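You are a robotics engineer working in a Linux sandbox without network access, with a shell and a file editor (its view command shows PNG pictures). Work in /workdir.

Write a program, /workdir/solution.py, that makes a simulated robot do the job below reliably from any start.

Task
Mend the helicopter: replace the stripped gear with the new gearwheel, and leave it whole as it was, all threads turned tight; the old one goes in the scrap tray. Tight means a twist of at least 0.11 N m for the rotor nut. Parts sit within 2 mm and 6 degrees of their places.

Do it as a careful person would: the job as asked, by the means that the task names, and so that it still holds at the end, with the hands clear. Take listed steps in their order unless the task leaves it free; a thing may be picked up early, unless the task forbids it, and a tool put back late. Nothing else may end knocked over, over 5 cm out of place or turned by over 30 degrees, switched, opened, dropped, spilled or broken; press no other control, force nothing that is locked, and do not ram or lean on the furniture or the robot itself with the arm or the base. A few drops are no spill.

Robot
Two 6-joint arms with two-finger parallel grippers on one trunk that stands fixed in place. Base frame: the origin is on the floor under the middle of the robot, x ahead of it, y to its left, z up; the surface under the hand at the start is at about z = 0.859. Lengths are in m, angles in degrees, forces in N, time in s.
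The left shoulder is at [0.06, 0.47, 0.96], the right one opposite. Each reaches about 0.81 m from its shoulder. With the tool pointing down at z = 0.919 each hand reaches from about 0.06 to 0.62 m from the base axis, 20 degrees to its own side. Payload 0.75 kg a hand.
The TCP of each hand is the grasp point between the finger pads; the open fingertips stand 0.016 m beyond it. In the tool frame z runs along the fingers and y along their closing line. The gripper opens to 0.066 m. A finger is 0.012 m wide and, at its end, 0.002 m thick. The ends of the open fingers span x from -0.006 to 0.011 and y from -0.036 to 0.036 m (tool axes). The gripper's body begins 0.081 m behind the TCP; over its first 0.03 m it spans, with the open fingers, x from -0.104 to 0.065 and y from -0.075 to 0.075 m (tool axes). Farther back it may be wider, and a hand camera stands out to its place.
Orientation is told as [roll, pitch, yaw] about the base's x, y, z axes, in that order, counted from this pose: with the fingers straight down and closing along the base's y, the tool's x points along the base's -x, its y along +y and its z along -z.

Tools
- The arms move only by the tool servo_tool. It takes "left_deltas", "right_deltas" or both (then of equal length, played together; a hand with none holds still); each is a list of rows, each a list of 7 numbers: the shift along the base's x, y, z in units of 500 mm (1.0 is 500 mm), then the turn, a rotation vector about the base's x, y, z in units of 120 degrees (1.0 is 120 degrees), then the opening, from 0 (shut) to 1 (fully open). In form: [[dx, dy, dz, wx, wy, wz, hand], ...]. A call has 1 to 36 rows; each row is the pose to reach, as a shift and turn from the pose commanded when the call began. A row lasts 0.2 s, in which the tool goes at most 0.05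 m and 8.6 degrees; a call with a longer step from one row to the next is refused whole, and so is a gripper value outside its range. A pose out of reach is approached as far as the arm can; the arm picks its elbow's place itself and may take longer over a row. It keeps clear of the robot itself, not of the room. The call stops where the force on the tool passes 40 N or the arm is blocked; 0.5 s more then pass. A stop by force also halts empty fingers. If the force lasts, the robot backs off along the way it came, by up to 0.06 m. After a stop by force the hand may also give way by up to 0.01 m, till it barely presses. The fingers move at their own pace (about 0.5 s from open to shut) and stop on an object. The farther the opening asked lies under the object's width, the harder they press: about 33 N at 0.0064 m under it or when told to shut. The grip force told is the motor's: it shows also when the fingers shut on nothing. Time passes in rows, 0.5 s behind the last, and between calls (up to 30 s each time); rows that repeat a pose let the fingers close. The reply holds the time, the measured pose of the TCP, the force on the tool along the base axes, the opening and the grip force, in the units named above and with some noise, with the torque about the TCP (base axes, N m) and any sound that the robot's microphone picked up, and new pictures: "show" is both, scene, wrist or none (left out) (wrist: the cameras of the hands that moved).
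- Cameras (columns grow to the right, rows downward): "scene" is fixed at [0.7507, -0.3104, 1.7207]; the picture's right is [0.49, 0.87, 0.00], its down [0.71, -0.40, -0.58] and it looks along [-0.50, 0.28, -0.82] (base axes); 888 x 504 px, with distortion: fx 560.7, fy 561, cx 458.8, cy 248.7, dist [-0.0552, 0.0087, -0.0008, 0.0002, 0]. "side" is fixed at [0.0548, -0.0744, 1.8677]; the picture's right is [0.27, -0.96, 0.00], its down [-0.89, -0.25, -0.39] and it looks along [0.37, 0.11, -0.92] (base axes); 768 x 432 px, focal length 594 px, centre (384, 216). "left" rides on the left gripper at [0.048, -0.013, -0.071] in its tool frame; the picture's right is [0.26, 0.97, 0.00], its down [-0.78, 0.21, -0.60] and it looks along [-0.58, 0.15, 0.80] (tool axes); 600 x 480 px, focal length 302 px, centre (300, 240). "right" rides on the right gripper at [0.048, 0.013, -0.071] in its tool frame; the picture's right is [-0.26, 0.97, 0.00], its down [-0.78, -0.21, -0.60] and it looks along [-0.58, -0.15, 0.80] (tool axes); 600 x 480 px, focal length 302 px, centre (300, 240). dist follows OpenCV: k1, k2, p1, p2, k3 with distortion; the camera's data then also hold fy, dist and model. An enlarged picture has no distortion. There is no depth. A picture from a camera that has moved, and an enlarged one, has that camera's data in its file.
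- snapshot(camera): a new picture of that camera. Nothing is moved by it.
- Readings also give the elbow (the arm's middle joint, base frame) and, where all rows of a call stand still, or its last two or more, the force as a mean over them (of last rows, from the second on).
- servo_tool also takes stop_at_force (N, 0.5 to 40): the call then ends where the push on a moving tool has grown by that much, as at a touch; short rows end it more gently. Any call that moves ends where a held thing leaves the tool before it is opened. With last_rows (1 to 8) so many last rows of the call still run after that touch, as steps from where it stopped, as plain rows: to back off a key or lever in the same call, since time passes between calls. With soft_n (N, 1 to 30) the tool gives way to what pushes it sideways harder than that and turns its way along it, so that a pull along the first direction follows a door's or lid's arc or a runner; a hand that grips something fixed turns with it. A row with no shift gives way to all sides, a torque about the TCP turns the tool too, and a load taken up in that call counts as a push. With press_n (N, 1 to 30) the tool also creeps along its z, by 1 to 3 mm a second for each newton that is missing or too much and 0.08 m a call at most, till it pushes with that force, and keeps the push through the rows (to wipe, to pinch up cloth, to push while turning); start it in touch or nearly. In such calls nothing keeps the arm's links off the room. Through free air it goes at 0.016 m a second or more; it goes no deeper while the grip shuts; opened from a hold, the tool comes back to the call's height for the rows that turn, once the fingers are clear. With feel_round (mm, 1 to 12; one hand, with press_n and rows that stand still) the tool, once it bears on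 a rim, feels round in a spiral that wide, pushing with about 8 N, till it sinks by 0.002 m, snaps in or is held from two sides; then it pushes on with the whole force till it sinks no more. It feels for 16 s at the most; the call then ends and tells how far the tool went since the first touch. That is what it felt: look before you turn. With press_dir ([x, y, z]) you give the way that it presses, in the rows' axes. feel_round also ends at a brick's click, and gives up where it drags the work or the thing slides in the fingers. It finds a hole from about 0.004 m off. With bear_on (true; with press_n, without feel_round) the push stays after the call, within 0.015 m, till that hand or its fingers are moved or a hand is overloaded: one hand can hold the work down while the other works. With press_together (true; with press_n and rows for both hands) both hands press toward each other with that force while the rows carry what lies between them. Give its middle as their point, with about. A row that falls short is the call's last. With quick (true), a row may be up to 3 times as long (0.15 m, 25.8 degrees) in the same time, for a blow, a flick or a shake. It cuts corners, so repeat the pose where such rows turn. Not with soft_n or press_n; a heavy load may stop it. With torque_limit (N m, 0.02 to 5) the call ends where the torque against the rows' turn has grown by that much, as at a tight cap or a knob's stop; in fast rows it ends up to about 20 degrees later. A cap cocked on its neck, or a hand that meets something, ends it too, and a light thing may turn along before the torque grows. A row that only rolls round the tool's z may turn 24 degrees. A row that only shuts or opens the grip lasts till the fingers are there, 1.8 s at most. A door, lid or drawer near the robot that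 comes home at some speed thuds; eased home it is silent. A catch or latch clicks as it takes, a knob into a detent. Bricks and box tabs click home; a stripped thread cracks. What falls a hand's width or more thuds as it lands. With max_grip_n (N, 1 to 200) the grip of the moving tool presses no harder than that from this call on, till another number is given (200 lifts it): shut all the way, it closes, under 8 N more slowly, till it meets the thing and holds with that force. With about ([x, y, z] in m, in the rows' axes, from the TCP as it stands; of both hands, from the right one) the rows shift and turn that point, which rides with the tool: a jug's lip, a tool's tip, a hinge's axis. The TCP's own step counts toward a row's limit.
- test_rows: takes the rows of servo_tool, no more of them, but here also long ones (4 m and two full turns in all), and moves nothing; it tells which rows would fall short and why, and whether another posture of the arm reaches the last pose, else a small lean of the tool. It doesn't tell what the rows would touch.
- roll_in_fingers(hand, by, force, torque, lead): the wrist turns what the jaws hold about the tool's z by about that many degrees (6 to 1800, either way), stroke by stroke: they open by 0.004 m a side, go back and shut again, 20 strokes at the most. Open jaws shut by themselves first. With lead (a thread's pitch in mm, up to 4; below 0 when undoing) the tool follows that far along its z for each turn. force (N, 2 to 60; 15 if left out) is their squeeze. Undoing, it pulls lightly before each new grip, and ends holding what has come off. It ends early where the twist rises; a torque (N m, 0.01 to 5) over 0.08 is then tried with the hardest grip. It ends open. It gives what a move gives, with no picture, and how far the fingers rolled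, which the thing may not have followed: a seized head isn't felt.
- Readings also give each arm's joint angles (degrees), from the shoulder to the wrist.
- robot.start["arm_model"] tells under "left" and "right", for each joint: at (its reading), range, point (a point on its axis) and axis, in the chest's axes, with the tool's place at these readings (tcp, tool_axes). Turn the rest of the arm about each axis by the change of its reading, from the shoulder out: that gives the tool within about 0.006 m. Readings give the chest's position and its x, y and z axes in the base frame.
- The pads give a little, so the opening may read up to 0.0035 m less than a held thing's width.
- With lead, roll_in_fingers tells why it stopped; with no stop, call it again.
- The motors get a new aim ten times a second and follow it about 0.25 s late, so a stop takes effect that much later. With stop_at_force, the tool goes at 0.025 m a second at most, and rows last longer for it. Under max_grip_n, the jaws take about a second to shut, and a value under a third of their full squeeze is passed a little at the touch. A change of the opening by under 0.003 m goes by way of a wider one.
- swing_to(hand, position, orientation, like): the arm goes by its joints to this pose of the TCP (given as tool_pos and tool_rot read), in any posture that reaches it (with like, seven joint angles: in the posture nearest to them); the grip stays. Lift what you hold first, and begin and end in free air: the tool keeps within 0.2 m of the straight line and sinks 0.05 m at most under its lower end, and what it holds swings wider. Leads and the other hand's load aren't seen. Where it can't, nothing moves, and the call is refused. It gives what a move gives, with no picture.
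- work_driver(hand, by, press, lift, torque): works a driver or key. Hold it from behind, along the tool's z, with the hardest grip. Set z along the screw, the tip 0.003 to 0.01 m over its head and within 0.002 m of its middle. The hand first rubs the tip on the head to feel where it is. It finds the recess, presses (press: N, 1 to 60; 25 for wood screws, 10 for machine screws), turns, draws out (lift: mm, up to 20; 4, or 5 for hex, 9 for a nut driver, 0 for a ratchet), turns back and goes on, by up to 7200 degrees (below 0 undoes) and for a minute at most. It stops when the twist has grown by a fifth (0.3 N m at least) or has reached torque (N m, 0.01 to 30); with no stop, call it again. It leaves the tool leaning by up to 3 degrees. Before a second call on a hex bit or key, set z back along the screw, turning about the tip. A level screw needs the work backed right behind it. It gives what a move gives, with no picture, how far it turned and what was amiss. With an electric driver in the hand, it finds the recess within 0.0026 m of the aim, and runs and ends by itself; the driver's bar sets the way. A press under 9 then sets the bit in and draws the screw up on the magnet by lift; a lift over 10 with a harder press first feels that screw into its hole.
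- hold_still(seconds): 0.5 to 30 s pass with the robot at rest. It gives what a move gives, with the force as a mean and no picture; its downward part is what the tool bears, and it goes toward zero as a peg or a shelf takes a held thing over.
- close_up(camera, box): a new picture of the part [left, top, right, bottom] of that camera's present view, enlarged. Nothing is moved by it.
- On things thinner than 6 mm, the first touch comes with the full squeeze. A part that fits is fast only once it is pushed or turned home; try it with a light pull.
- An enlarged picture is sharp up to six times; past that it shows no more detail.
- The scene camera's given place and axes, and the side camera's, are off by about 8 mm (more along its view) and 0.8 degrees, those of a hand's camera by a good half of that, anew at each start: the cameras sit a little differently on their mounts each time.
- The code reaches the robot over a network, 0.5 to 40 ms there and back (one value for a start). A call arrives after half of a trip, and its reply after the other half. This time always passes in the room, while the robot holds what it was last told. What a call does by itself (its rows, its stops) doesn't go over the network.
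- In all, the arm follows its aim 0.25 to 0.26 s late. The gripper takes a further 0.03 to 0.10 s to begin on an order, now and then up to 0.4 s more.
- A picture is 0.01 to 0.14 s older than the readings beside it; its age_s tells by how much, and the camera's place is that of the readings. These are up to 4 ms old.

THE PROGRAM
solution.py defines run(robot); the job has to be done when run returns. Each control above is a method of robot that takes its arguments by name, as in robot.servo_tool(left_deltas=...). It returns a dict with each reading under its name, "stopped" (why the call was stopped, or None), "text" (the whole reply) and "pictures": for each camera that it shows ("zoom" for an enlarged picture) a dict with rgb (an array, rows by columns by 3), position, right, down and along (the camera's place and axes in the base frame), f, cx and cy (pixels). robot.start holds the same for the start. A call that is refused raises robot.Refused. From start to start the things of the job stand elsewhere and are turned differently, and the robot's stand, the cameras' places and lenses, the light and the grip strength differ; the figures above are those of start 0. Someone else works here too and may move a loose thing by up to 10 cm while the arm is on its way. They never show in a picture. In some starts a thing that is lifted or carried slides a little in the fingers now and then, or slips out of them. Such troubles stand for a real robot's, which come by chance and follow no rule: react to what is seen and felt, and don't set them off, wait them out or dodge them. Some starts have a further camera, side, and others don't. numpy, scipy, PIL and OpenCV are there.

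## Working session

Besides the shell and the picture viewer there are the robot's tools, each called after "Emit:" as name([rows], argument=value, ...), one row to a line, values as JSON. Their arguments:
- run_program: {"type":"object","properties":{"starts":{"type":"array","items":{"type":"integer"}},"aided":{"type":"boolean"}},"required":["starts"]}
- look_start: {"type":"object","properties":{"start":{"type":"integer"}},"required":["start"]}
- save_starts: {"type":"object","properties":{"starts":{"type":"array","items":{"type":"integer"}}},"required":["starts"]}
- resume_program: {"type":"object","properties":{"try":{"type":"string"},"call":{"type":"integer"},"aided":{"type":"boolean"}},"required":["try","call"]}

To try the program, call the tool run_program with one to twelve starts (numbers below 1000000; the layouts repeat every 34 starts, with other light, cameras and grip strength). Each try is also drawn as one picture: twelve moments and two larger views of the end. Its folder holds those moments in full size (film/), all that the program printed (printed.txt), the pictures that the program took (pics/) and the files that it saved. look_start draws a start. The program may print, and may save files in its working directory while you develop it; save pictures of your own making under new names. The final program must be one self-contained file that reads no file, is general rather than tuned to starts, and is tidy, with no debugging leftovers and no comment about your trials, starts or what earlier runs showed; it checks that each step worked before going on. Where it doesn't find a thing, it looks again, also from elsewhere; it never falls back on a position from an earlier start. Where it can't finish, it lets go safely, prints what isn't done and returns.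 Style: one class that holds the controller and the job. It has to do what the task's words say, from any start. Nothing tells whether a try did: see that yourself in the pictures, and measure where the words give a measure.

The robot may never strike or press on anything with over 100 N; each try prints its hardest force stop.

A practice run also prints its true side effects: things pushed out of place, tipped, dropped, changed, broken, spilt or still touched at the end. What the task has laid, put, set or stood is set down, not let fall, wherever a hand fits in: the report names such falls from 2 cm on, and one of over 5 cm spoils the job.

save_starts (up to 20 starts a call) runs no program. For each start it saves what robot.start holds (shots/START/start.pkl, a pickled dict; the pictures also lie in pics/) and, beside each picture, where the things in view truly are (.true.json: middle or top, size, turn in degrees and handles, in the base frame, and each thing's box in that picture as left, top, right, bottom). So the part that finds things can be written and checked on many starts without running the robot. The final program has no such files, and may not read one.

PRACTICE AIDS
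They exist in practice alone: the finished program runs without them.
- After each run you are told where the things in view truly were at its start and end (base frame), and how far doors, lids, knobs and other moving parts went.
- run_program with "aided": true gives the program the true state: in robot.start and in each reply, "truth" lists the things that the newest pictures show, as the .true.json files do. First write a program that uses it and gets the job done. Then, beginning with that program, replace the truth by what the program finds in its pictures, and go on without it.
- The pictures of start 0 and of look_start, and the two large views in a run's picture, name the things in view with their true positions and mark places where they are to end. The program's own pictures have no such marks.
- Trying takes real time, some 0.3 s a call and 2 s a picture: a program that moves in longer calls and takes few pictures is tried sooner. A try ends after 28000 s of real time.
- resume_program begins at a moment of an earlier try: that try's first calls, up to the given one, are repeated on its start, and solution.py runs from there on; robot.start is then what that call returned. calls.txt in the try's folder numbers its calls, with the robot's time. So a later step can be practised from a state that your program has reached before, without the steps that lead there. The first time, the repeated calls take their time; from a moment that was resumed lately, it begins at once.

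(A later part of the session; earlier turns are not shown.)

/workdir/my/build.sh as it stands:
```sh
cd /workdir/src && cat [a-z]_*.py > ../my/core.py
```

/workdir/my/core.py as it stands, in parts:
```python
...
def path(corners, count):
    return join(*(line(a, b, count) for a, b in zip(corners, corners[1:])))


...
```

```bash
cd /workdir; cat src/i_job.py; cat my/dev.py
```

```text
    # ------------------------------------------------------------ the job

    def calibrate(self, side):
        """Learn the errors of an arm's readings from several views of the helicopter."""
        self.distrust(side)
        for swerve in SWERVES:
            self.travel(side, self.viewpoint(side, "helicopter", swerve))
            if self.sight_fingers(side) > 0.4:
                break
            self.distrust(side)
        self.find("helicopter")
        if not all(self.shows("helicopter", swerve) for swerve in SWERVES[::-2]):
            raise InterruptedError("the views of the helicopter disagree")
        self.calibrated.add(side)

    def employ(self, side):
        """Let this hand work while the other rests."""
        if side != self.working:
            self.rest(self.working)
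            self.working = side
        if side not in self.calibrated:
            self.calibrate(side)

    def get_ready(self):
        for side in ("right", "left"):
            self.rest(side)
        views = [make_view(self.robot.start["pictures"]["scene"], "scene camera"), self.photograph("scene")]
        for name in ("helicopter", "new gear", "scrap tray"):
            self.stand(name, np.eye(4), 0, 0)
            if name == "helicopter":
                for part in STACK:
                    self.thread(part, self.things[part].seat)
            self.stand(name, self.overview(views, name)[0], 15, 3)
        self.calibrate("left")
        self.home, self.bench = self.pose("helicopter"), self.pose("helicopter")[2, 3]
        for view in self.sweep("left"):
            self.chart(view)
        self.find("new gear")

    def undo_nut(self):
        """Turn the nut until it comes off; the hand keeps it."""
        if self.nodes["nut"].parent != "helicopter":
            return
        self.grip_nut(-STROKE / 2)
        while self.nut_turns < THREAD_TURNS or not self.comes_off():
            if self.nut_turns > 3 * THREAD_TURNS:
                raise RuntimeError("the nut does not come off")
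            if wrist_roll(self.arms["left"], self.pose("left")) > 0:
                self.regrip_nut(-STROKE / 2)
            if self.nut_turns < THREAD_TURNS - 0.3:
                self.stroke(min(STROKE, 360 * (THREAD_TURNS - 0.15 - self.nut_turns)))
            else:
                self.ease_off()
        self.set_jaws("left", 0, max_grip_n=LIGHT_GRIP)

    def put_aside(self, side, shared=False):
        name = self.load(side)
        self.set_down(side, name, self.choose_spot(side, name, shared))

    def fetch(self, side, name, shared):
        """Stretch for a part and lay it nearer to this hand or, if shared, to the other."""
        self.employ(side)
        if not self.load(side):
            self.pick(side, name, stretching=True)
        self.put_aside(side, shared)

    def within_grip(self, side, name, stretching=False):
        if self.nodes[name].parent in SIDES:
            return self.load(side) == name
        return bool(self.choose_grip(side, name) or self.choose_grip(side, name, stretching))

    def uncover(self, name):
        """Lay aside all that sits over a part on the mast."""
        for other in STACK[::-1]:
            together = self.nodes[name].parent == self.nodes[other].parent == "helicopter"
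            if together and self.things[other].seat > self.things[name].seat:
                self.lay_aside(other)

    def clear_way_to(self, name):
        """Do something about a part that no hand can grip; the step then has to begin anew."""
        if self.nodes[name].parent:
            raise RuntimeError(f"the {name} is out of reach")
        if name == "nut" and self.nodes["rotor head"].parent:
            self.lay_aside("rotor head")
        else:
            self.drag_clear(name)
        raise InterruptedError(f"the {name} could not be gripped where it lay")

    def have(self, side, name):
        """Get a part into a hand; one that has fallen is found, uncovered and fetched as needed."""
        if self.load(side) not in (None, name):
            self.put_aside(side)
        self.uncover(name)
        if name == "nut":
            self.undo_nut()
        if self.lost(name):
            self.find(name)
        if not any(self.within_grip(hand, name, stretching=True) for hand in SIDES):
            self.clear_way_to(name)
        if not self.within_grip(side, name, stretching=True):
            self.fetch(OTHER[side], name, shared=True)
        if not self.within_grip(side, name):
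            self.fetch(side, name, shared=False)
        self.employ(side)
        if not self.load(side):
            self.pick(side, name)

    def lay_aside(self, name):
        self.have("left", name)
        self.put_aside("left", shared=name == "old gear")

    def scrap_old_gear(self):
        """The held gear hides the tray, so the empty hand looks at it before and after."""
        if self.load(self.working):
            self.put_aside(self.working, shared=self.working == "left")
        self.employ("right")
        self.find("scrap tray")
        self.have("right", "old gear")
        floor = raised(self.pose("scrap tray"), TRAY_FLOOR)
        degrees = self.easiest_turn("right", "old gear", floor, self.surroundings("old gear", "scrap tray"))
        self.set_down("right", "old gear", floor @ upright(degrees=degrees), rim=22)
        self.find("scrap tray")
        if np.abs(carry(inv(self.pose("scrap tray")), self.pose("old gear")[:3, 3])[:2]).max() > 25:
            raise InterruptedError("the old gear is not in the tray")

    def mount(self, name):
        about = self.things[name]
        self.have("left", name)
        if self.things[name] is not THINGS[name]:
            self.turn_over(name)
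            raise InterruptedError(f"the {name} lay upside down")
        degrees = self.easiest_turn("left", name, raised(self.pose("helicopter"), about.seat), np.zeros((1, 3)))
        self.slide_on(name, degrees)
        self.bear("left", 0)
        self.thread(name, about.seat, heading(self.on_mast(name)))
        self.loosen(name, spread((0, 0, 1.5), (0, 0, 2)))
        self.let_go("left", name)
        self.look("left", name, closely=True)
        if not self.seated(name):
            raise InterruptedError(f"the {name} does not sit right")

    def seated(self, name):
        about, pose = self.things[name], self.on_mast(name)
        turned = abs(wrap(heading(pose), about.period)) if about.square else 0
        return self.nodes[name].parent == "helicopter" and abs(pose[2, 3] - about.seat) < 2.3 and turned < 4

    def displaced(self):
        """Whether the work has dragged the helicopter well out of its place, or out of easy reach."""
        change, middle = inv(self.home) @ self.pose("helicopter"), np.array([0, -80, 0])
        away = [norm((pose[:3, 3] - self.arms["left"].shoulder)[:2]) for pose in (self.pose("helicopter"), self.home)]
        return (abs(heading(change)) > 14 or norm(carry(change, middle) - middle) > 28
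                or away[0] > max(525, away[1] + 4))

    def straighten(self):
        """Slide a displaced helicopter back by its bridge."""
        if self.displaced():
            if self.load("left"):
                self.put_aside("left")
            self.uncover("bridge")
            self.reach_for("left", "bridge")
            self.close_on("left", "bridge", FIRM_GRIP)
            hand = inv(self.pose("helicopter")) @ self.pose("left")
            nearer = 6 * unit((self.arms["left"].shoulder - self.home[:3, 3]) * (1, 1, 0))
            self.glide("left", frame(nearer) @ self.home @ hand, pace=4, free=False)
            self.bear("left", 0)
            self.stand("helicopter", self.pose("left") @ inv(hand), 4, 5)
            self.let_go("left", "bridge")
            self.look("left", "helicopter")

    def ready_for_nut(self):
        return all(map(self.seated, UNDER_NUT)) and not self.displaced()

    def have_nut_ready(self):
        """Get the nut upright and square into the left hand, with all in order under its place."""
        for _ in range(8):
            self.have("left", "nut")
            hold = self.nodes["nut"].pose
            if self.things["nut"].quarters:
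                self.right_nut()
            elif not self.ready_for_nut():
                self.straighten()
                for name in UNDER_NUT:
                    if not self.seated(name):
                        self.mount(name)
            elif tilt(hold) < 174 or abs(hold[0, 3]) > 4.5:
                self.put_aside("left")
            else:
                return
        raise RuntimeError("the nut cannot be made ready")

    def set_nut_on(self, aside):
        """Lower the nut onto the mast; returns whether it is seen to sit over the tip."""
        self.have_nut_ready()
        degrees = STROKE / 2 - wrist_roll(self.arms["left"], self.over_mast("nut", THREAD_TOP, 0))
        self.travel("left", self.over_mast("nut", MAST_TOP + 6, degrees))
        self.line_up("nut", degrees, aside)
        self.sinks_to("nut", THREAD_TOP, degrees, aside)
        self.look("left", "helicopter", closely=True)
        pose = self.on_mast("nut")
        return pose[2, 3] < THREAD_TOP + 1.8 and norm(pose[:2, 3]) < 2 and tilt(pose) < 6

    def start_nut(self):
        """Set the nut on the mast and turn it until the thread holds it."""
        for aside in ASIDES:
            if self.nodes["nut"].parent == "helicopter":
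                self.grip_nut(STROKE / 2)
            elif self.set_nut_on(aside):
                self.thread("nut", THREAD_TOP)
                self.nut_turns = THREAD_TURNS
            else:
                continue
            self.stroke(-STROKE)
            if not self.comes_off():
                if self.ready_for_nut():
                    return
                self.undo_nut()
        raise RuntimeError("the nut does not take the thread")

    def tighten_nut(self):
        """Run the nut down, and turn it on until the wrist feels well over the twist that is asked."""
        newtons = 9
        self.grip_nut(STROKE / 2)
        while self.nut_turns > -4 and newtons < 16:
            if self.nut_turns > 1.6 and self.on_mast("nut")[2, 3] > THREAD_FOOT + 1:
                self.stroke(-STROKE)
            else:
                reached = self.creep(newtons)
                if reached is not None and reached > 1.3 * TIGHT:
                    print(f"The nut is tight at about {reached:.2f} N m.")
                    return self.let_go("left", "nut")
                newtons += 3 * (reached is not None)
            self.regrip_nut(STROKE / 2)
        raise RuntimeError("the nut does not get tight")

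    def inspect(self):
        self.find("helicopter")
        for name in STACK[1:]:
            self.loosen(name, spread((0, 0, 0.5), (0, 0, 2)))
        self.look("left", "nut", closely=True)
        for name in (*UNDER_NUT, "nut"):
            if not self.seated(name):
                raise RuntimeError(f"the {name} does not sit right")

    def unload(self, side):
        name = self.load(side)
        if name and self.round_mast(name):
            self.sinks_to(name, THREAD_TOP if name == "nut" else self.things[name].seat, heading(self.on_mast(name)))
            self.release(name)
            self.let_go(side, name)
        elif name:
            self.put_aside(side)

    def withdraw(self):
        """Put down what the hands hold, and take them clear."""
        for side in SIDES:
            for step in (self.unload, self.rest):
                try:
                    self.attempt(step, side)
                except (RuntimeError, self.robot.Refused) as trouble:
                    print(f"The {side} hand is not clear: {trouble}.")

    def attempt(self, step, *arguments):
        """Do a step, and begin it anew after a mishap."""
        for self.mishaps in range(10):
            try:
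                self.open_empty_hands()
                return step(*arguments)
            except InterruptedError as mishap:
                print(f"Trying again: {mishap}.")
        raise RuntimeError("it went wrong again and again")

    def steps(self):
        return [
            ("find the helicopter and the new gear", self.get_ready),
            ("undo the nut", self.undo_nut),
            *((f"lay the {name} aside", self.lay_aside, name) for name in STACK[::-1]),
            ("put the old gear in the scrap tray", self.scrap_old_gear),
            *((f"mount the {name}", self.mount, name) for name in UNDER_NUT[:2]),
            ("see that the helicopter stands in its place", self.straighten),
            *((f"mount the {name}", self.mount, name) for name in UNDER_NUT[2:]),
            ("start the nut", self.start_nut),
            ("tighten the nut", self.tighten_nut),
            ("see that all parts sit right", self.inspect)]

    def repair(self):
        steps = self.steps()
        try:
            while steps:
                self.attempt(*steps[0][1:])
                del steps[0]
            print("The helicopter is mended.")
        except (RuntimeError, self.robot.Refused) as trouble:
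            print(f"Stopped: {trouble}. Not done: {'; '.join(step[0] for step in steps)}.")
        self.withdraw()


def run(robot):
    Mechanic(robot).repair()
import sys,pickle,os,traceback
sys.path.insert(0,'/workdir/my')
import core
from core import *
np.set_printoptions(precision=2,suppress=True,linewidth=200)
def draw(m,view,names=None,k=1):
    img=cv2.resize(view.rgb,None,fx=k,fy=k,interpolation=cv2.INTER_CUBIC) if k!=1 else view.rgb.copy()
    cols=[(0,255,0),(255,0,255),(0,255,255),(255,255,0)]
    for j,n in enumerate(names or [n for n in m.nodes if n in m.things]):
        for p in (m.edges_in_sight(view,n).pixels+.5)*k-.5:
            cv2.circle(img,tuple(int(x) for x in np.round(p*16)),13,cols[j%4],-1,cv2.LINE_AA,4)
    return img
NAMES={'nut':'rotor nut','rotor head':'rotor head','swashplate':'swashplate','bridge':'bearing bridge','old gear':'stripped gear','new gear':'gearwheel','helicopter':'model helicopter','scrap tray':'scrap tray'}
class Spy:
    def __init__(s,robot): s.r=robot; s.start=robot.start; s.Refused=robot.Refused; s.log=[]; s.n=0; s.truth={t['name']:t for t in robot.start.get('truth',[])}
    def __getattr__(s,name):
        def f(**k):
            r=getattr(s.r,name)(**k); s.n+=1
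            for t in r.get('truth') or []:
                if 'centre' in t: s.truth[t['name']]=t
            s.log.append((s.n,name,k,{a:b for a,b in r.items() if a!='pictures'})); s.last=r
            return r
        return f
class Dev(Mechanic):
    def __init__(s,robot):
        s.shots=[]; s.tag=''; s.out=open('trace.txt','w')
        super().__init__(Spy(robot))
    def say(s,*a,loud=False):
        print(s.robot.n,*a,file=s.out,flush=True)
        if loud: print(s.robot.n,*a)
    def photograph(s,camera):
        v=super().photograph(camera); s.note(v,s.robot.last['pictures'][camera]); return v
    def enlarge(s,view,point,times):
        v=super().enlarge(view,point,times); s.note(v,s.robot.last['pictures']['zoom']); return v
    def note(s,v,pic):
        v.shot=dict(n=s.robot.n,tag=s.tag,camera=v.camera,pic={k:x for k,x in pic.items() if k!='rgb'},before=s.state(),truth=s.robot.last.get('truth'),file=f'shot{len(s.shots):03d}.png')
        cv2.imwrite(v.shot['file'],pic['rgb'][...,::-1]); s.shots.append(v.shot); s.lastview=v
    def state(s):
        mem=s.remember(); return ((*mem[:3],mem[3]['nut'].quarters,[n for n in UPTURNED if mem[3][n] is UPTURNED[n]]),{k:(a.joints.copy(),a.width) for k,a in s.arms.items()})
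    def fit(s,views,*a,**k):
        super().fit(views,*a,**k)
        for v in views:
            if hasattr(v,'shot'): v.shot['after']=s.state()
    def lock(s,view,*a,**k):
        r=super().lock(view,*a,**k)
        if hasattr(view,'shot'): view.shot['after']=s.state()
        return r
    def trials(s,view,name,reach):
        s.scores=[]
        for x in super().trials(view,name,reach): s.scores.append(round(float(x),2)); yield x
    def confirm(s,view,name,*a,**k):
        r=super().confirm(view,name,*a,**k); N=s.nodes[name]; P=N.pose
        if hasattr(view,'shot'): view.shot['after']=s.state()
        t=s.robot.truth.get(NAMES[name])
        s.say('  see#%d'%(len(s.shots)-1),name+('/%d'%s.things[name].quarters if name=='nut' else ''),'in',N.parent,r,s.scores,P[:3,3].round(1),'h %.1f t %.1f'%(heading(P),tilt(P)),*([t['centre'],t['yaw'],t['tilt']] if t else []))
        return r
    def sight_fingers(s,side):
        r=super().sight_fingers(side); s.say('fingers %.2f'%r); return r
    def attempt(s,step,*a):
        s.tag=step.__name__+' '+' '.join(map(str,a)); s.say('STEP',s.tag,'t=%.0f'%s.reply['clock']); 
        def logged(*a):
            try: return step(*a)
            except (InterruptedError,RuntimeError) as e: s.say('MISHAP',s.tag,e); raise
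        return super().attempt(logged,*a)
    def settle(s,side,goal,**k):
        n=s.robot.n
        try: super().settle(side,goal,**k)
        finally: s.say('  settle',s.robot.n-n,(carry(s.pose(side),FINGERTIP)-carry(goal,FINGERTIP)).round(1))
    def glide(s,side,*g,**k):
        super().glide(side,*g,**k)
        if not k.get('free',True):
            L=s.load(side); s.status('  push miss %s'%gap(s.pose(side),g[-1])[:3].round(1)+(' foot %s h %.1f'%(s.on_mast(L)[:3,3].round(1),heading(s.on_mast(L))) if L else ''),side,loud=False)
    def close_on(s,side,*a,**k):
        try: super().close_on(side,*a,**k)
        finally: s.status('  shut',side,loud=False)
    def roll(s,side,d,**k):
        r=super().roll(side,d,**k); s.status('  roll %.0f turns %.2f '%(d,s.nut_turns)+str([s.robot.truth[NAMES[n]]['yaw'] for n in ('nut','rotor head','swashplate','helicopter') if NAMES[n] in s.robot.truth]),side,loud=False); return r
    def height_of_held_nut(s):
        r=super().height_of_held_nut(); s.say('  nut height %.1f'%r); return r
    def choose_grip(s,*a,**k):
        r=super().choose_grip(*a,**k)
        if sys._getframe(1).f_code.co_name=='reach_for' or not r: s.say('grip',a,r)
        return r
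    def choose_spot(s,*a,**k):
        r=super().choose_spot(*a,**k); s.say('spot',a,(inv(s.pose('helicopter'))@r)[:2,3].round(),round(heading(r))); return r
    def command(s,tool,**k):
        r=super().command(tool,**k)
        if r['stopped']: s.say('STOPPED',r['stopped'][:90])
        if r['stopped'] and 'held thing' in r['stopped']:
            for side in SIDES:
                L=s.load(side)
                if L:
                    t=s.robot.truth.get(NAMES[L]); P=s.pose(L); T=s.pose(side)
                    s.say('SLIP',L,'g',s.lastgrip,'height %.0f'%(P[2,3]-s.bench),'on mast',s.on_mast(L)[:2,3].round(),'moved (tool x,y)',t and (T[:3,:3].T@np.r_[np.array(t['centre'][:2])*1e3-P[:2,3],0])[:2].round(),t and (t['centre'],t['tilt']),loud=True)
        s.lastgrip=max(r['left_grip_force'],r['right_grip_force'])
        if 'sound' in r['text'].lower() or 'heard' in r['text'].lower(): s.say('TEXT',[l for l in r['text'].split('\n') if 'sound' in l.lower() or 'heard' in l.lower()])
        return r
    def status(s,tag,side='left',loud=True):
        r=s.reply; T=s.pose(side); H=s.pose('helicopter') if 'helicopter' in s.nodes else np.eye(4)
        s.say(tag,'tip',carry(inv(H)@T,FINGERTIP),'yaw %.1f tilt %.1f'%(heading(T),180-tilt(T)),'F',r[side+'_wrist_force'],'Tz',r[side+'_wrist_torque'][2],'w %.1f'%s.arms[side].width,'g',r[side+'_grip_force'],r['stopped'] or '',loud=loud)
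    def checkpoint(s,**extra):
        pickle.dump(({k:v for k,v in s.__dict__.items() if k not in('robot','out','shots','lastview')},s.robot.start,extra),open(f'ckpt{s.robot.n}.pkl','wb'))
    def steps(s): return super().steps()[getattr(s,'stepno',0):]
    def save(s):
        pickle.dump(dict(bare=s.bare,shots=s.shots,log=s.robot.log,start=s.robot.start),open('dev.pkl','wb'))
def main(robot,job,cls=Dev,resume=None):
    if resume:
        d,start,extra=pickle.load(open('/workdir/runs/%s/ckpt%d.pkl'%resume,'rb'))
        m=cls.__new__(cls); m.__dict__.update(d); m.robot=Spy(robot); m.robot.start=start; m.robot.n=resume[1]; m.shots=[]; m.out=open('trace.txt','w')
    else: m=cls(robot)
    try: job(m)
    except Exception: traceback.print_exc(file=sys.stdout)
    m.save()
class Fake:
    Refused=Exception
    def __init__(s,start): s.start=start
def load(d):
    D=pickle.load(open(d+'/dev.pkl','rb')); m=Mechanic(Fake(D['start'])); D['dir']=d
    return m,D
def restore(m,D,i,when='after'):
    sh=D['shots'][i]; mem,arms=sh.get(when,sh['before']); mem=(*mem,0,0); m.recall((*mem[:3],{**THINGS,**FINGERS,'nut':NUTS[mem[3] if len(mem)>3 else 0],**{n:UPTURNED[n] for n in (['swashplate'] if mem[4] is True else mem[4] or []) } }))
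    for k,(q,w) in arms.items(): m.arms[k].joints=q; m.arms[k].width=w
    return make_view(dict(sh['pic'],rgb=np.ascontiguousarray(cv2.imread(D['dir']+'/'+sh['file'])[...,::-1])),sh['camera'])
if __name__=='__main__':
    from pm import montage
    m,D=load(sys.argv[1]); N=len(D['shots']); idx=list(eval(sys.argv[3])) if len(sys.argv)>3 else range(N); ims=[]
    idx=[i for i in idx if i<N]
    for i in idx:
        v=restore(m,D,i); ims.append(v.rgb if len(sys.argv)>4 and sys.argv[4]=='raw' else draw(m,v))
    montage(ims,int(sys.argv[2]),out='/workdir/my/m.png',labels=[f"{i%N} c{D['shots'][i]['n']} {D['shots'][i]['tag']}" for i in idx]); print(N)
```

```bash
cd /workdir; bash my/build.sh; python3 -c "import sys; sys.path.insert(0,'my'); import dev; print('ok')"
```

```text
ok
```

Emit:
run_program(starts=[294,276,240], aided=true)

```text
start 294: the program ran to its end; ended at 793 s after 414 calls; force stops 0; side effects: none; picture: runs/055_start294/film.png
truly, at the start (base frame, m): gearwheel middle [0.445, 0.316, 0.876], turned 139.0 degrees; bearing bridge middle [0.398, 0.12, 0.945], turned -90.0 degrees; swashplate middle [0.398, 0.12, 0.961], turned -90.0 degrees; rotor head middle [0.398, 0.12, 0.985], turned -90.0 degrees; rotor nut middle [0.398, 0.12, 1.006], turned -90.0 degrees; stripped gear middle [0.398, 0.12, 0.928], turned -90.0 degrees; scrap tray top [0.363, -0.265, 0.872], turned -90.0 degrees; model helicopter middle [0.398, 0.042, 0.938], turned -90.0 degrees; scrap tray middle [0.363, -0.265, 0.881], turned -90.0 degrees; nut driver middle [0.555, 0.27, 0.877], turned 180.0 degrees; speed controller board middle [0.59, 0.14, 0.882], turned -90.0 degrees; flight battery middle [0.615, 0.341, 0.883], turned 91.0 degrees
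truly, at the end (base frame, m): gearwheel middle [0.445, 0.316, 0.876], turned 139.0 degrees; bearing bridge middle [0.392, 0.127, 0.945], turned -89.0 degrees; swashplate middle [0.507, 0.403, 0.877], turned 1.0 degrees; rotor head middle [0.433, 0.62, 0.883], turned 91.0 degrees; rotor nut middle [0.41, 0.402, 0.874], turned 17.0 degrees; stripped gear middle [0.392, 0.128, 0.928], turned -89.0 degrees; scrap tray top [0.363, -0.265, 0.872], turned -90.0 degrees; white battery plug middle [0.557, 0.56, 0.872], turned 179.0 degrees; white battery minus lead middle [0.559, 0.633, 0.872]; white battery plus lead middle [0.566, 0.633, 0.872]; flight battery middle [0.558, 0.729, 0.883], turned -91.0 degrees; scrap tray middle [0.363, -0.265, 0.881], turned -90.0 degrees; blue battery plug middle [0.61, 0.51, 0.872], turned 1.0 degrees; orange battery plug middle [0.631, 0.6, 0.872], turned -178.0 degrees; blue battery plus lead middle [0.603, 0.437, 0.872]; blue battery minus lead middle [0.611, 0.437, 0.872]
truly, parts that move: temperature dial turns from 0 (shut) to 240 (open) degrees: 0 at the start, 0 to 0 on the way, 0 at the end; pitch stick turns from 0 (shut) to 27 (open) degrees: -0 at the start, -0 to -0 on the way, -0 at the end; roll gimbal turns from 0 (shut) to 25 (open) degrees: 0 at the start, 0 to 0 on the way, 0 at the end; tape measure hook slides from 0 (shut) to 50 (open) mm: -0 at the start, -0 to -0 on the way, -0 at the end; throttle stick turns from -27 (shut) to 27 (open) degrees: -27 at the start, -27 to -27 on the way, -27 at the end; transmitter power switch turns from -12 (shut) to 12 (open) degrees: -12 at the start, -12 to -12 on the way, -12 at the end; yaw gimbal turns from 0 (shut) to 25 (open) degrees: 0 at the start, 0 to 0 on the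 way, 0 at the end
261 ROLLED [0.345, 0.421, 0.875] -89.0 180
304 ROLLED [0.299, 0.388, 0.875] -87.0 180
Trying again: the bridge was not where it had been.
352 ROLLED [0.344, 0.413, 0.875] 91.0 0
Trying again: the bridge lay upside down.
411 END [0.392, 0.127, 0.945] -89.0 0
The helicopter is mended.

start 276: the program ran to its end; ended at 702 s after 371 calls; force stops 0; side effects: none; picture: runs/055_start276/film.png
truly, at the start (base frame, m): gearwheel middle [0.36, 0.47, 0.876], turned 41.0 degrees; bearing bridge middle [0.448, 0.27, 0.945], turned -90.0 degrees; swashplate middle [0.448, 0.27, 0.961], turned -90.0 degrees; rotor head middle [0.448, 0.27, 0.985], turned -90.0 degrees; rotor nut middle [0.448, 0.27, 1.006], turned -90.0 degrees; stripped gear middle [0.448, 0.27, 0.928], turned -90.0 degrees; scrap tray top [0.413, -0.115, 0.872], turned -90.0 degrees; model helicopter middle [0.448, 0.192, 0.938], turned -90.0 degrees
truly, at the end (base frame, m): gearwheel middle [0.36, 0.47, 0.876], turned 41.0 degrees; bearing bridge middle [0.445, 0.271, 0.945], turned -90.0 degrees; swashplate middle [0.542, 0.561, 0.877], turned 89.0 degrees; rotor head middle [0.443, 0.615, 0.883], turned 89.0 degrees; rotor nut middle [0.541, 0.497, 0.874], turned 5.0 degrees; stripped gear middle [0.445, 0.271, 0.928], turned -91.0 degrees; scrap tray top [0.413, -0.115, 0.872], turned -90.0 degrees; model helicopter middle [0.444, 0.193, 0.938], turned -90.0 degrees; nut driver middle [0.605, 0.42, 0.877], turned 180.0 degrees; white battery plug middle [0.607, 0.71, 0.872], turned 179.0 degrees; blue battery plus lead middle [0.653, 0.587, 0.872]
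truly, parts that move: pitch stick turns from 0 (shut) to 27 (open) degrees: -0 at the start, -0 to -0 on the way, -0 at the end; tape measure hook slides from 0 (shut) to 50 (open) mm: -0 at the start, -0 to -0 on the way, -0 at the end; temperature dial turns from 0 (shut) to 240 (open) degrees: 0 at the start, 0 to 0 on the way, 0 at the end; throttle stick turns from -27 (shut) to 27 (open) degrees: -27 at the start, -27 to -27 on the way, -27 at the end; transmitter power switch turns from -12 (shut) to 12 (open) degrees: -12 at the start, -12 to -12 on the way, -12 at the end; yaw gimbal turns from 0 (shut) to 25 (open) degrees: 0 at the start, 0 to 0 on the way, 0 at the end; roll gimbal turns from 0 (shut) to 25 (open) degrees: 0 at the start, 0 to 0 on the way, 0 at the end
264 ROLLED [0.372, 0.756, 0.875] -90.0 180
318 ROLLED [0.353, 0.238, 0.875] 90.0 0
Trying again: the bridge lay upside down.
368 END [0.445, 0.271, 0.945] -90.0 0
The helicopter is mended.

start 240: the program ran to its end; ended at 721 s after 389 calls; force stops 0; side effects: none; picture: runs/055_start240/film.png
truly, at the start (base frame, m): gearwheel middle [0.278, 0.238, 0.876], turned 63.0 degrees; bearing bridge middle [0.398, 0.07, 0.945], turned -90.0 degrees; swashplate middle [0.398, 0.07, 0.961], turned -90.0 degrees; rotor head middle [0.398, 0.07, 0.985], turned -90.0 degrees; rotor nut middle [0.398, 0.07, 1.006], turned -90.0 degrees; stripped gear middle [0.398, 0.07, 0.928], turned -90.0 degrees; scrap tray top [0.363, -0.315, 0.872], turned -90.0 degrees; model helicopter middle [0.398, -0.008, 0.938], turned -90.0 degrees; nut driver middle [0.555, 0.22, 0.877], turned 180.0 degrees; brass wool ball middle [0.57, -0.09, 0.888], turned -90.0 degrees;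 scrap tray middle [0.363, -0.315, 0.881], turned -90.0 degrees; speed controller board middle [0.59, 0.09, 0.882], turned -90.0 degrees; flight battery middle [0.615, 0.291, 0.883], turned 91.0 degrees; soldering iron stand middle [0.635, -0.09, 0.889], turned -90.0 degrees; solder reel middle [0.65, -0.005, 0.88], turned -90.0 degrees; soldering iron middle [0.649, -0.09, 0.907], turned -90.0 degrees
truly, at the end (base frame, m): gearwheel middle [0.278, 0.238, 0.876], turned 63.0 degrees; bearing bridge middle [0.392, 0.068, 0.945], turned -89.0 degrees; swashplate middle [0.515, 0.357, 0.877], turned -89.0 degrees; rotor head middle [0.396, 0.41, 0.883], turned -89.0 degrees; rotor nut middle [0.47, 0.302, 0.874], turned 54.0 degrees; stripped gear middle [0.392, 0.068, 0.928], turned -88.0 degrees; scrap tray top [0.363, -0.315, 0.872], turned -90.0 degrees; white battery minus lead middle [0.559, 0.583, 0.872]; scrap tray middle [0.363, -0.315, 0.881], turned -90.0 degrees; white battery plus lead middle [0.566, 0.583, 0.872]; white battery plug middle [0.557, 0.509, 0.872], turned 179.0 degrees; orange battery plug middle [0.631, 0.55, 0.872], turned -178.0 degrees; blue battery plug middle [0.61, 0.46, 0.872], turned 1.0 degrees
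truly, parts that move: pitch stick turns from 0 (shut) to 27 (open) degrees: -0 at the start, -0 to -0 on the way, -0 at the end; roll gimbal turns from 0 (shut) to 25 (open) degrees: 0 at the start, 0 to 0 on the way, 0 at the end; drone battery socket turns from 0 (shut) to 25 (open) degrees: -0 at the start, -0 to -0 on the way, -0 at the end; tape measure hook slides from 0 (shut) to 50 (open) mm: -0 at the start, -0 to -0 on the way, -0 at the end; rear left motor turns from 0 (shut) to 360 (open) degrees: -0 at the start, -0 to -0 on the way, -0 at the end; temperature dial turns from 0 (shut) to 240 (open) degrees: 0 at the start, 0 to 0 on the way, 0 at the end; throttle stick turns from -27 (shut) to 27 (open) degrees: -27 at the start, -27 to -27 on the way, -27 at the end; transmitter power switch turns from -12 (shut) to 12 (open) degrees: -12 at the start, -12 to -12 on the way, -12 at the end
Trying again: the fingers reach below the bridge.
293 ROLLED [0.478, 0.526, 0.875] 91.0 180
345 ROLLED [0.477, 0.526, 0.875] -90.0 0
Trying again: the bridge lay upside down.
386 END [0.392, 0.068, 0.945] -89.0 0
The helicopter is mended.
```

```bash
cd /workdir; grep -n "STEP\|MISHAP\|ROLLED\|arc\|spot\|SLIP\|STOPPED" runs/055_start294/trace.txt | tail -70; sed -n '/STEP undo_nut/,/STEP lay_aside nut/p' runs/055_start294/trace.txt | grep "roll\|nut height" | cut -c1-170 | tail -22
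```

```text
1:0 STEP get_ready  t=0
9:32 STEP undo_nut  t=64
83:157 STEP lay_aside nut t=243
84:157 spot ('left', 'nut', False) [ 22. 276.] 61
88:165 STEP lay_aside rotor head t=260
100:178 spot ('left', 'rotor head', False) [ 49. 491.] -179
104:187 STEP lay_aside swashplate t=302
116:206 spot ('left', 'swashplate', False) [119. 274.] 91
120:214 STEP flip  t=356
132:227 spot ('left', 'bridge') [-44. 294.] -180
142:249    arc [0.346, 0.482, 0.928] 59.0 88
144:251    arc [0.345, 0.46, 0.925] -89.0 106
146:253    arc [0.346, 0.44, 0.913] -89.0 129
148:255    arc [0.346, 0.428, 0.897] -89.0 149
150:257    arc [0.345, 0.423, 0.879] -89.0 168
151:261 ROLLED [0.345, 0.421, 0.875] -89.0 180
152:261 STEP mount bridge t=465
163:284 spot ('left', 'bridge') [-44. 294.] -180
171:304 ROLLED [0.299, 0.388, 0.875] -87.0 180
172:304 MISHAP mount bridge the bridge was not where it had been
181:318 spot ('left', 'bridge') [-44. 294.] -180
191:340    arc [0.345, 0.483, 0.926] -88.0 101
193:342    arc [0.346, 0.462, 0.928] 89.0 83
195:344    arc [0.346, 0.438, 0.922] 90.0 57
197:346    arc [0.346, 0.423, 0.905] 91.0 32
199:348    arc [0.344, 0.415, 0.885] 91.0 10
200:352 ROLLED [0.344, 0.413, 0.875] 91.0 0
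201:352 MISHAP mount bridge the bridge lay upside down
234:410 STEP tell END t=783
236:411 STEP unload left t=783
237:411 STEP rest left t=783
238:413 STEP unload right t=791
239:413 STEP rest right t=791
69   roll 300 turns 2.50 [81.0, -89.0, -89.0, -89.0] tip [  0.49  -2.43 138.53] yaw 103.3 tilt 0.5 F [2.2, -0.6, 8.5] Tz -0.15 w 22.8 g 32.9 
74   roll -300 turns 2.50 [81.0, -89.0, -89.0, -89.0] tip [  3.26   0.9  138.76] yaw 164.2 tilt 0.8 F [-2.6, 2.5, -2.6] Tz 0.08 w 35.8 g 0.1 
81   roll 300 turns 3.33 [34.0, -89.0, -89.0, -89.0] tip [  1.02  -2.95 138.46] yaw 103.5 tilt 0.6 F [1.1, -2.0, 7.6] Tz -0.16 w 23.1 g 32.9 
86   roll -300 turns 3.33 [34.0, -89.0, -89.0, -89.0] tip [  3.05   0.41 138.99] yaw 164.1 tilt 0.8 F [-3.6, 4.9, -2.4] Tz 0.12 w 36.2 g 0.1 
93   roll 300 turns 4.17 [-24.0, -89.0, -89.0, -89.0] tip [  0.15  -2.79 139.02] yaw 103.7 tilt 0.7 F [2.0, -1.0, 7.8] Tz -0.14 w 24.9 g 33.5 
98   roll -300 turns 4.17 [-23.0, -89.0, -89.0, -89.0] tip [  2.7   -0.01 138.25] yaw 164.4 tilt 0.8 F [0.8, -3.1, -0.5] Tz 0.1 w 35.5 g 0.0 
105   roll 300 turns 5.00 [-99.0, -89.0, -88.0, -89.0] tip [  0.32  -1.93 137.22] yaw 103.6 tilt 1.0 F [3.3, -2.5, 10.3] Tz -0.15 w 23.0 g 33.5 
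110   roll -300 turns 5.00 [-99.0, -89.0, -88.0, -89.0] tip [  2.04   1.21 137.25] yaw 164.3 tilt 1.3 F [-5.3, 6.0, -3.3] Tz 0.09 w 36.0 g 0.1 
118   roll 300 turns 5.83 [-157.0, -89.0, -88.0, -88.0] tip [  0.42  -1.92 136.94] yaw 103.7 tilt 0.2 F [0.2, -0.1, 9.9] Tz -0.11 w 24.6 g 33.2 
123   roll -300 turns 5.83 [-157.0, -89.0, -88.0, -88.0] tip [  2.14   0.8  136.56] yaw 164.1 tilt 0.4 F [-2.3, 3.0, -2.6] Tz 0.12 w 35.6 g 0.0 
131   roll 13 turns 5.87 [-145.0, -88.0, -88.0, -88.0] tip [  2.78  -0.38 140.53] yaw 176.7 tilt 0.1 F [1.7, -1.6, 9.5] Tz -0.12 w 24.8 g 33.1 
133   roll 13 turns 5.91 [-132.0, -88.0, -88.0, -88.0] tip [  2.38   0.44 140.49] yaw -170.3 tilt 0.1 F [1.8, -1.4, 11.3] Tz -0.14 w 24.8 g 32.8 
135   roll 13 turns 5.94 [-119.0, -88.0, -88.0, -88.0] tip [  2.05   0.78 140.48] yaw -157.3 tilt 0.0 F [3.9, -2.9, 11.3] Tz -0.15 w 24.8 g 33.1 
137   roll 13 turns 5.98 [-106.0, -88.0, -88.0, -88.0] tip [  1.69   1.28 140.59] yaw -144.4 tilt 0.1 F [0.7, -1.6, 9.6] Tz -0.14 w 24.8 g 33.1 
139   roll 13 turns 6.01 [-94.0, -88.0, -88.0, -88.0] tip [  1.36   1.63 140.49] yaw -131.5 tilt 0.2 F [4.6, -5.4, 12.7] Tz -0.16 w 24.8 g 32.6 
141   roll 13 turns 6.05 [-82.0, -88.0, -88.0, -88.0] tip [  0.73   1.84 140.61] yaw -118.7 tilt 0.2 F [0.2, -0.3, 7.6] Tz -0.12 w 24.8 g 33.4 
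143   roll 13 turns 6.09 [-69.0, -88.0, -88.0, -88.0] tip [  0.26   2.28 140.56] yaw -105.5 tilt 0.2 F [-2.6, 2.6, 6.1] Tz -0.05 w 24.6 g 33.2 
145   roll 13 turns 6.12 [-56.0, -88.0, -88.0, -88.0] tip [  0.16   2.25 140.39] yaw -92.5 tilt 0.3 F [3.2, -3.7, 11.7] Tz -0.11 w 24.6 g 33.0 
147   roll 13 turns 6.16 [-56.0, -88.0, -88.0, -88.0] tip [ -0.7    2.83 138.89] yaw -79.7 tilt 0.3 F [2.9, -2.0, 11.1] Tz -0.11 w 23.2 g 32.7 
149   roll 13 turns 6.19 [-43.0, -88.0, -88.0, -88.0] tip [ -1.29   2.84 138.99] yaw -66.7 tilt 0.3 F [-0.2, -0.3, 7.0] Tz -0.15 w 23.2 g 33.6 
153   nut height 137.3
156   nut height 143.8
```

```bash
cd /workdir/my; grep -n "see#.*bridge" ../runs/055_start294/trace.txt | cut -c1-190
```

```text
123:217   see#52 bridge in helicopter True [0.61] [ 0.  -0.  70.4] h 0.1 t 0.1 [0.394, 0.126, 0.945] -89.0 0
125:219   see#53 bridge in helicopter True [0.5] [ 0.  -0.  70.3] h -0.0 t 0.1 [0.394, 0.126, 0.945] -89.0 0
130:226   see#54 bridge in left True [0.56] [ 3.5  0.1 18.7] h -90.1 t 179.5 [0.393, 0.127, 1.024] -89.0 0
133:231   see#56 bridge in left True [0.63] [ 3.7  0.2 18.9] h -90.1 t 179.3 [0.344, 0.419, 0.89] 91.0 1
135:236   see#57 bridge in None True [0.59] [342.8 418.4 867.5] h -179.9 t 0.0 [0.345, 0.42, 0.875] 91.0 0
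136:239   see#58 bridge in None True [0.58] [343.4 417.8 867.6] h -179.8 t 0.0 [0.345, 0.42, 0.875] 91.0 0
137:241   see#59 bridge in None True [0.62] [343.2 418.1 867.8] h -179.8 t 0.0 [0.345, 0.42, 0.875] 91.0 0
153:265   see#66 bridge in None True [0.61] [343.2 419.1 868.7] h -178.7 t 0.0 [0.345, 0.421, 0.875] -89.0 180
154:267   see#67 bridge in None True [0.54] [343.1 418.9 868.8] h -179.1 t 0.0 [0.345, 0.421, 0.875] -89.0 180
156:271   see#68 bridge in None True [0.69] [343.8 419.4 869.1] h -179.3 t 0.0 [0.345, 0.421, 0.875] -89.0 180
157:273   see#69 bridge in None True [0.68] [343.6 419.6 868.7] h -179.5 t 0.0 [0.345, 0.421, 0.875] -89.0 180
162:283   see#70 bridge in left True [0.69] [ 2.4  0.4 21.1] h -89.3 t 179.3 [0.346, 0.421, 0.906] -89.0 180
164:287   see#72 bridge in left True [0.68] [ 2.4  0.5 21.6] h -89.6 t 179.0 [0.344, 0.419, 0.889] -90.0 180
166:292   see#73 bridge in None True [0.63] [342.9 418.7 868.1] h -179.2 t 0.0 [0.345, 0.42, 0.875] -89.0 180
167:295   see#74 bridge in None True [0.63] [343.  418.  868.3] h -179.0 t 0.0 [0.345, 0.42, 0.875] -89.0 180
168:297   see#75 bridge in None False [0.06, 0.02, -0.01] [343.  418.  868.3] h -179.0 t 0.0 [0.299, 0.388, 0.875] -87.0 180
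169:301   see#76 bridge in None True [-0.0, 0.38, 0.68] [295.9 387.6 868.7] h -177.7 t 0.0 [0.299, 0.388, 0.875] -87.0 180
170:303   see#77 bridge in None True [0.62] [295.8 387.7 868.8] h -178.1 t 0.0 [0.299, 0.388, 0.875] -87.0 180
174:308   see#79 bridge in None True [0.73] [296.6 387.8 869. ] h -177.6 t 0.0 [0.299, 0.388, 0.875] -87.0 180
175:310   see#80 bridge in None True [0.62] [295.9 387.9 868.7] h -177.7 t 0.0 [0.299, 0.388, 0.875] -87.0 180
180:317   see#81 bridge in left True [0.64] [ 2.4  0.3 19.8] h -89.9 t 179.8 [0.299, 0.387, 0.906] -87.0 180
182:321   see#83 bridge in left True [0.71] [ 2.4  0.2 20.3] h -90.0 t 179.6 [0.344, 0.42, 0.89] -89.0 179
184:326   see#84 bridge in None True [0.66] [343.1 417.9 867.9] h -179.8 t 0.0 [0.346, 0.418, 0.875] -89.0 180
185:329   see#85 bridge in None True [0.63] [343.1 417.3 868.1] h -179.6 t 0.0 [0.346, 0.418, 0.875] -89.0 180
186:331   see#86 bridge in None True [0.57] [342.8 417.9 868. ] h -179.8 t 0.0 [0.346, 0.418, 0.875] -89.0 180
202:356   see#93 bridge in None True [0.66] [341.5 412.8 867.7] h -179.0 t 0.0 [0.344, 0.413, 0.875] 91.0 0
203:358   see#94 bridge in None True [0.63] [340.9 413.2 868. ] h -179.0 t 0.0 [0.344, 0.413, 0.875] 91.0 0
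205:362   see#95 bridge in None True [0.66] [341.4 412.4 867.3] h -179.0 t 0.0 [0.344, 0.413, 0.875] 91.0 0
206:364   see#96 bridge in None True [0.62] [341.2 412.2 867.3] h -179.2 t 0.0 [0.344, 0.413, 0.875] 91.0 0
211:371   see#97 bridge in left True [0.62] [ 2.2  0.3 18.1] h -90.0 t 179.7 [0.344, 0.413, 0.908] 91.0 0
212:375   see#99 bridge in left True [0.54] [ 2.4  0.1 18.5] h -90.0 t 179.5 [0.392, 0.128, 1.043] -89.0 1
217:385   see#101 bridge in left True [0.56] [ 2.5  0.2 18.8] h -90.0 t 179.0 [0.392, 0.127, 1.024] -90.0 1
222:395   see#103 bridge in left True [0.57] [ 2.5  0.2 19. ] h -90.0 t 179.2 [0.392, 0.128, 1.025] -89.0 1
228:403   see#105 bridge in left True [0.51] [ 2.5  0.2 18.8] h -89.9 t 179.3 [0.392, 0.128, 0.961] -89.0 1
233:409   see#106 bridge in helicopter True [0.51] [ 0.1  0.  71.1] h 0.0 t 0.0 [0.392, 0.127, 0.945] -89.0 0
```

```bash
cd /workdir/my; python3 dev.py ../runs/055_start294 3 '[58,59,56,66,68,70]' raw
```

```text
109
```

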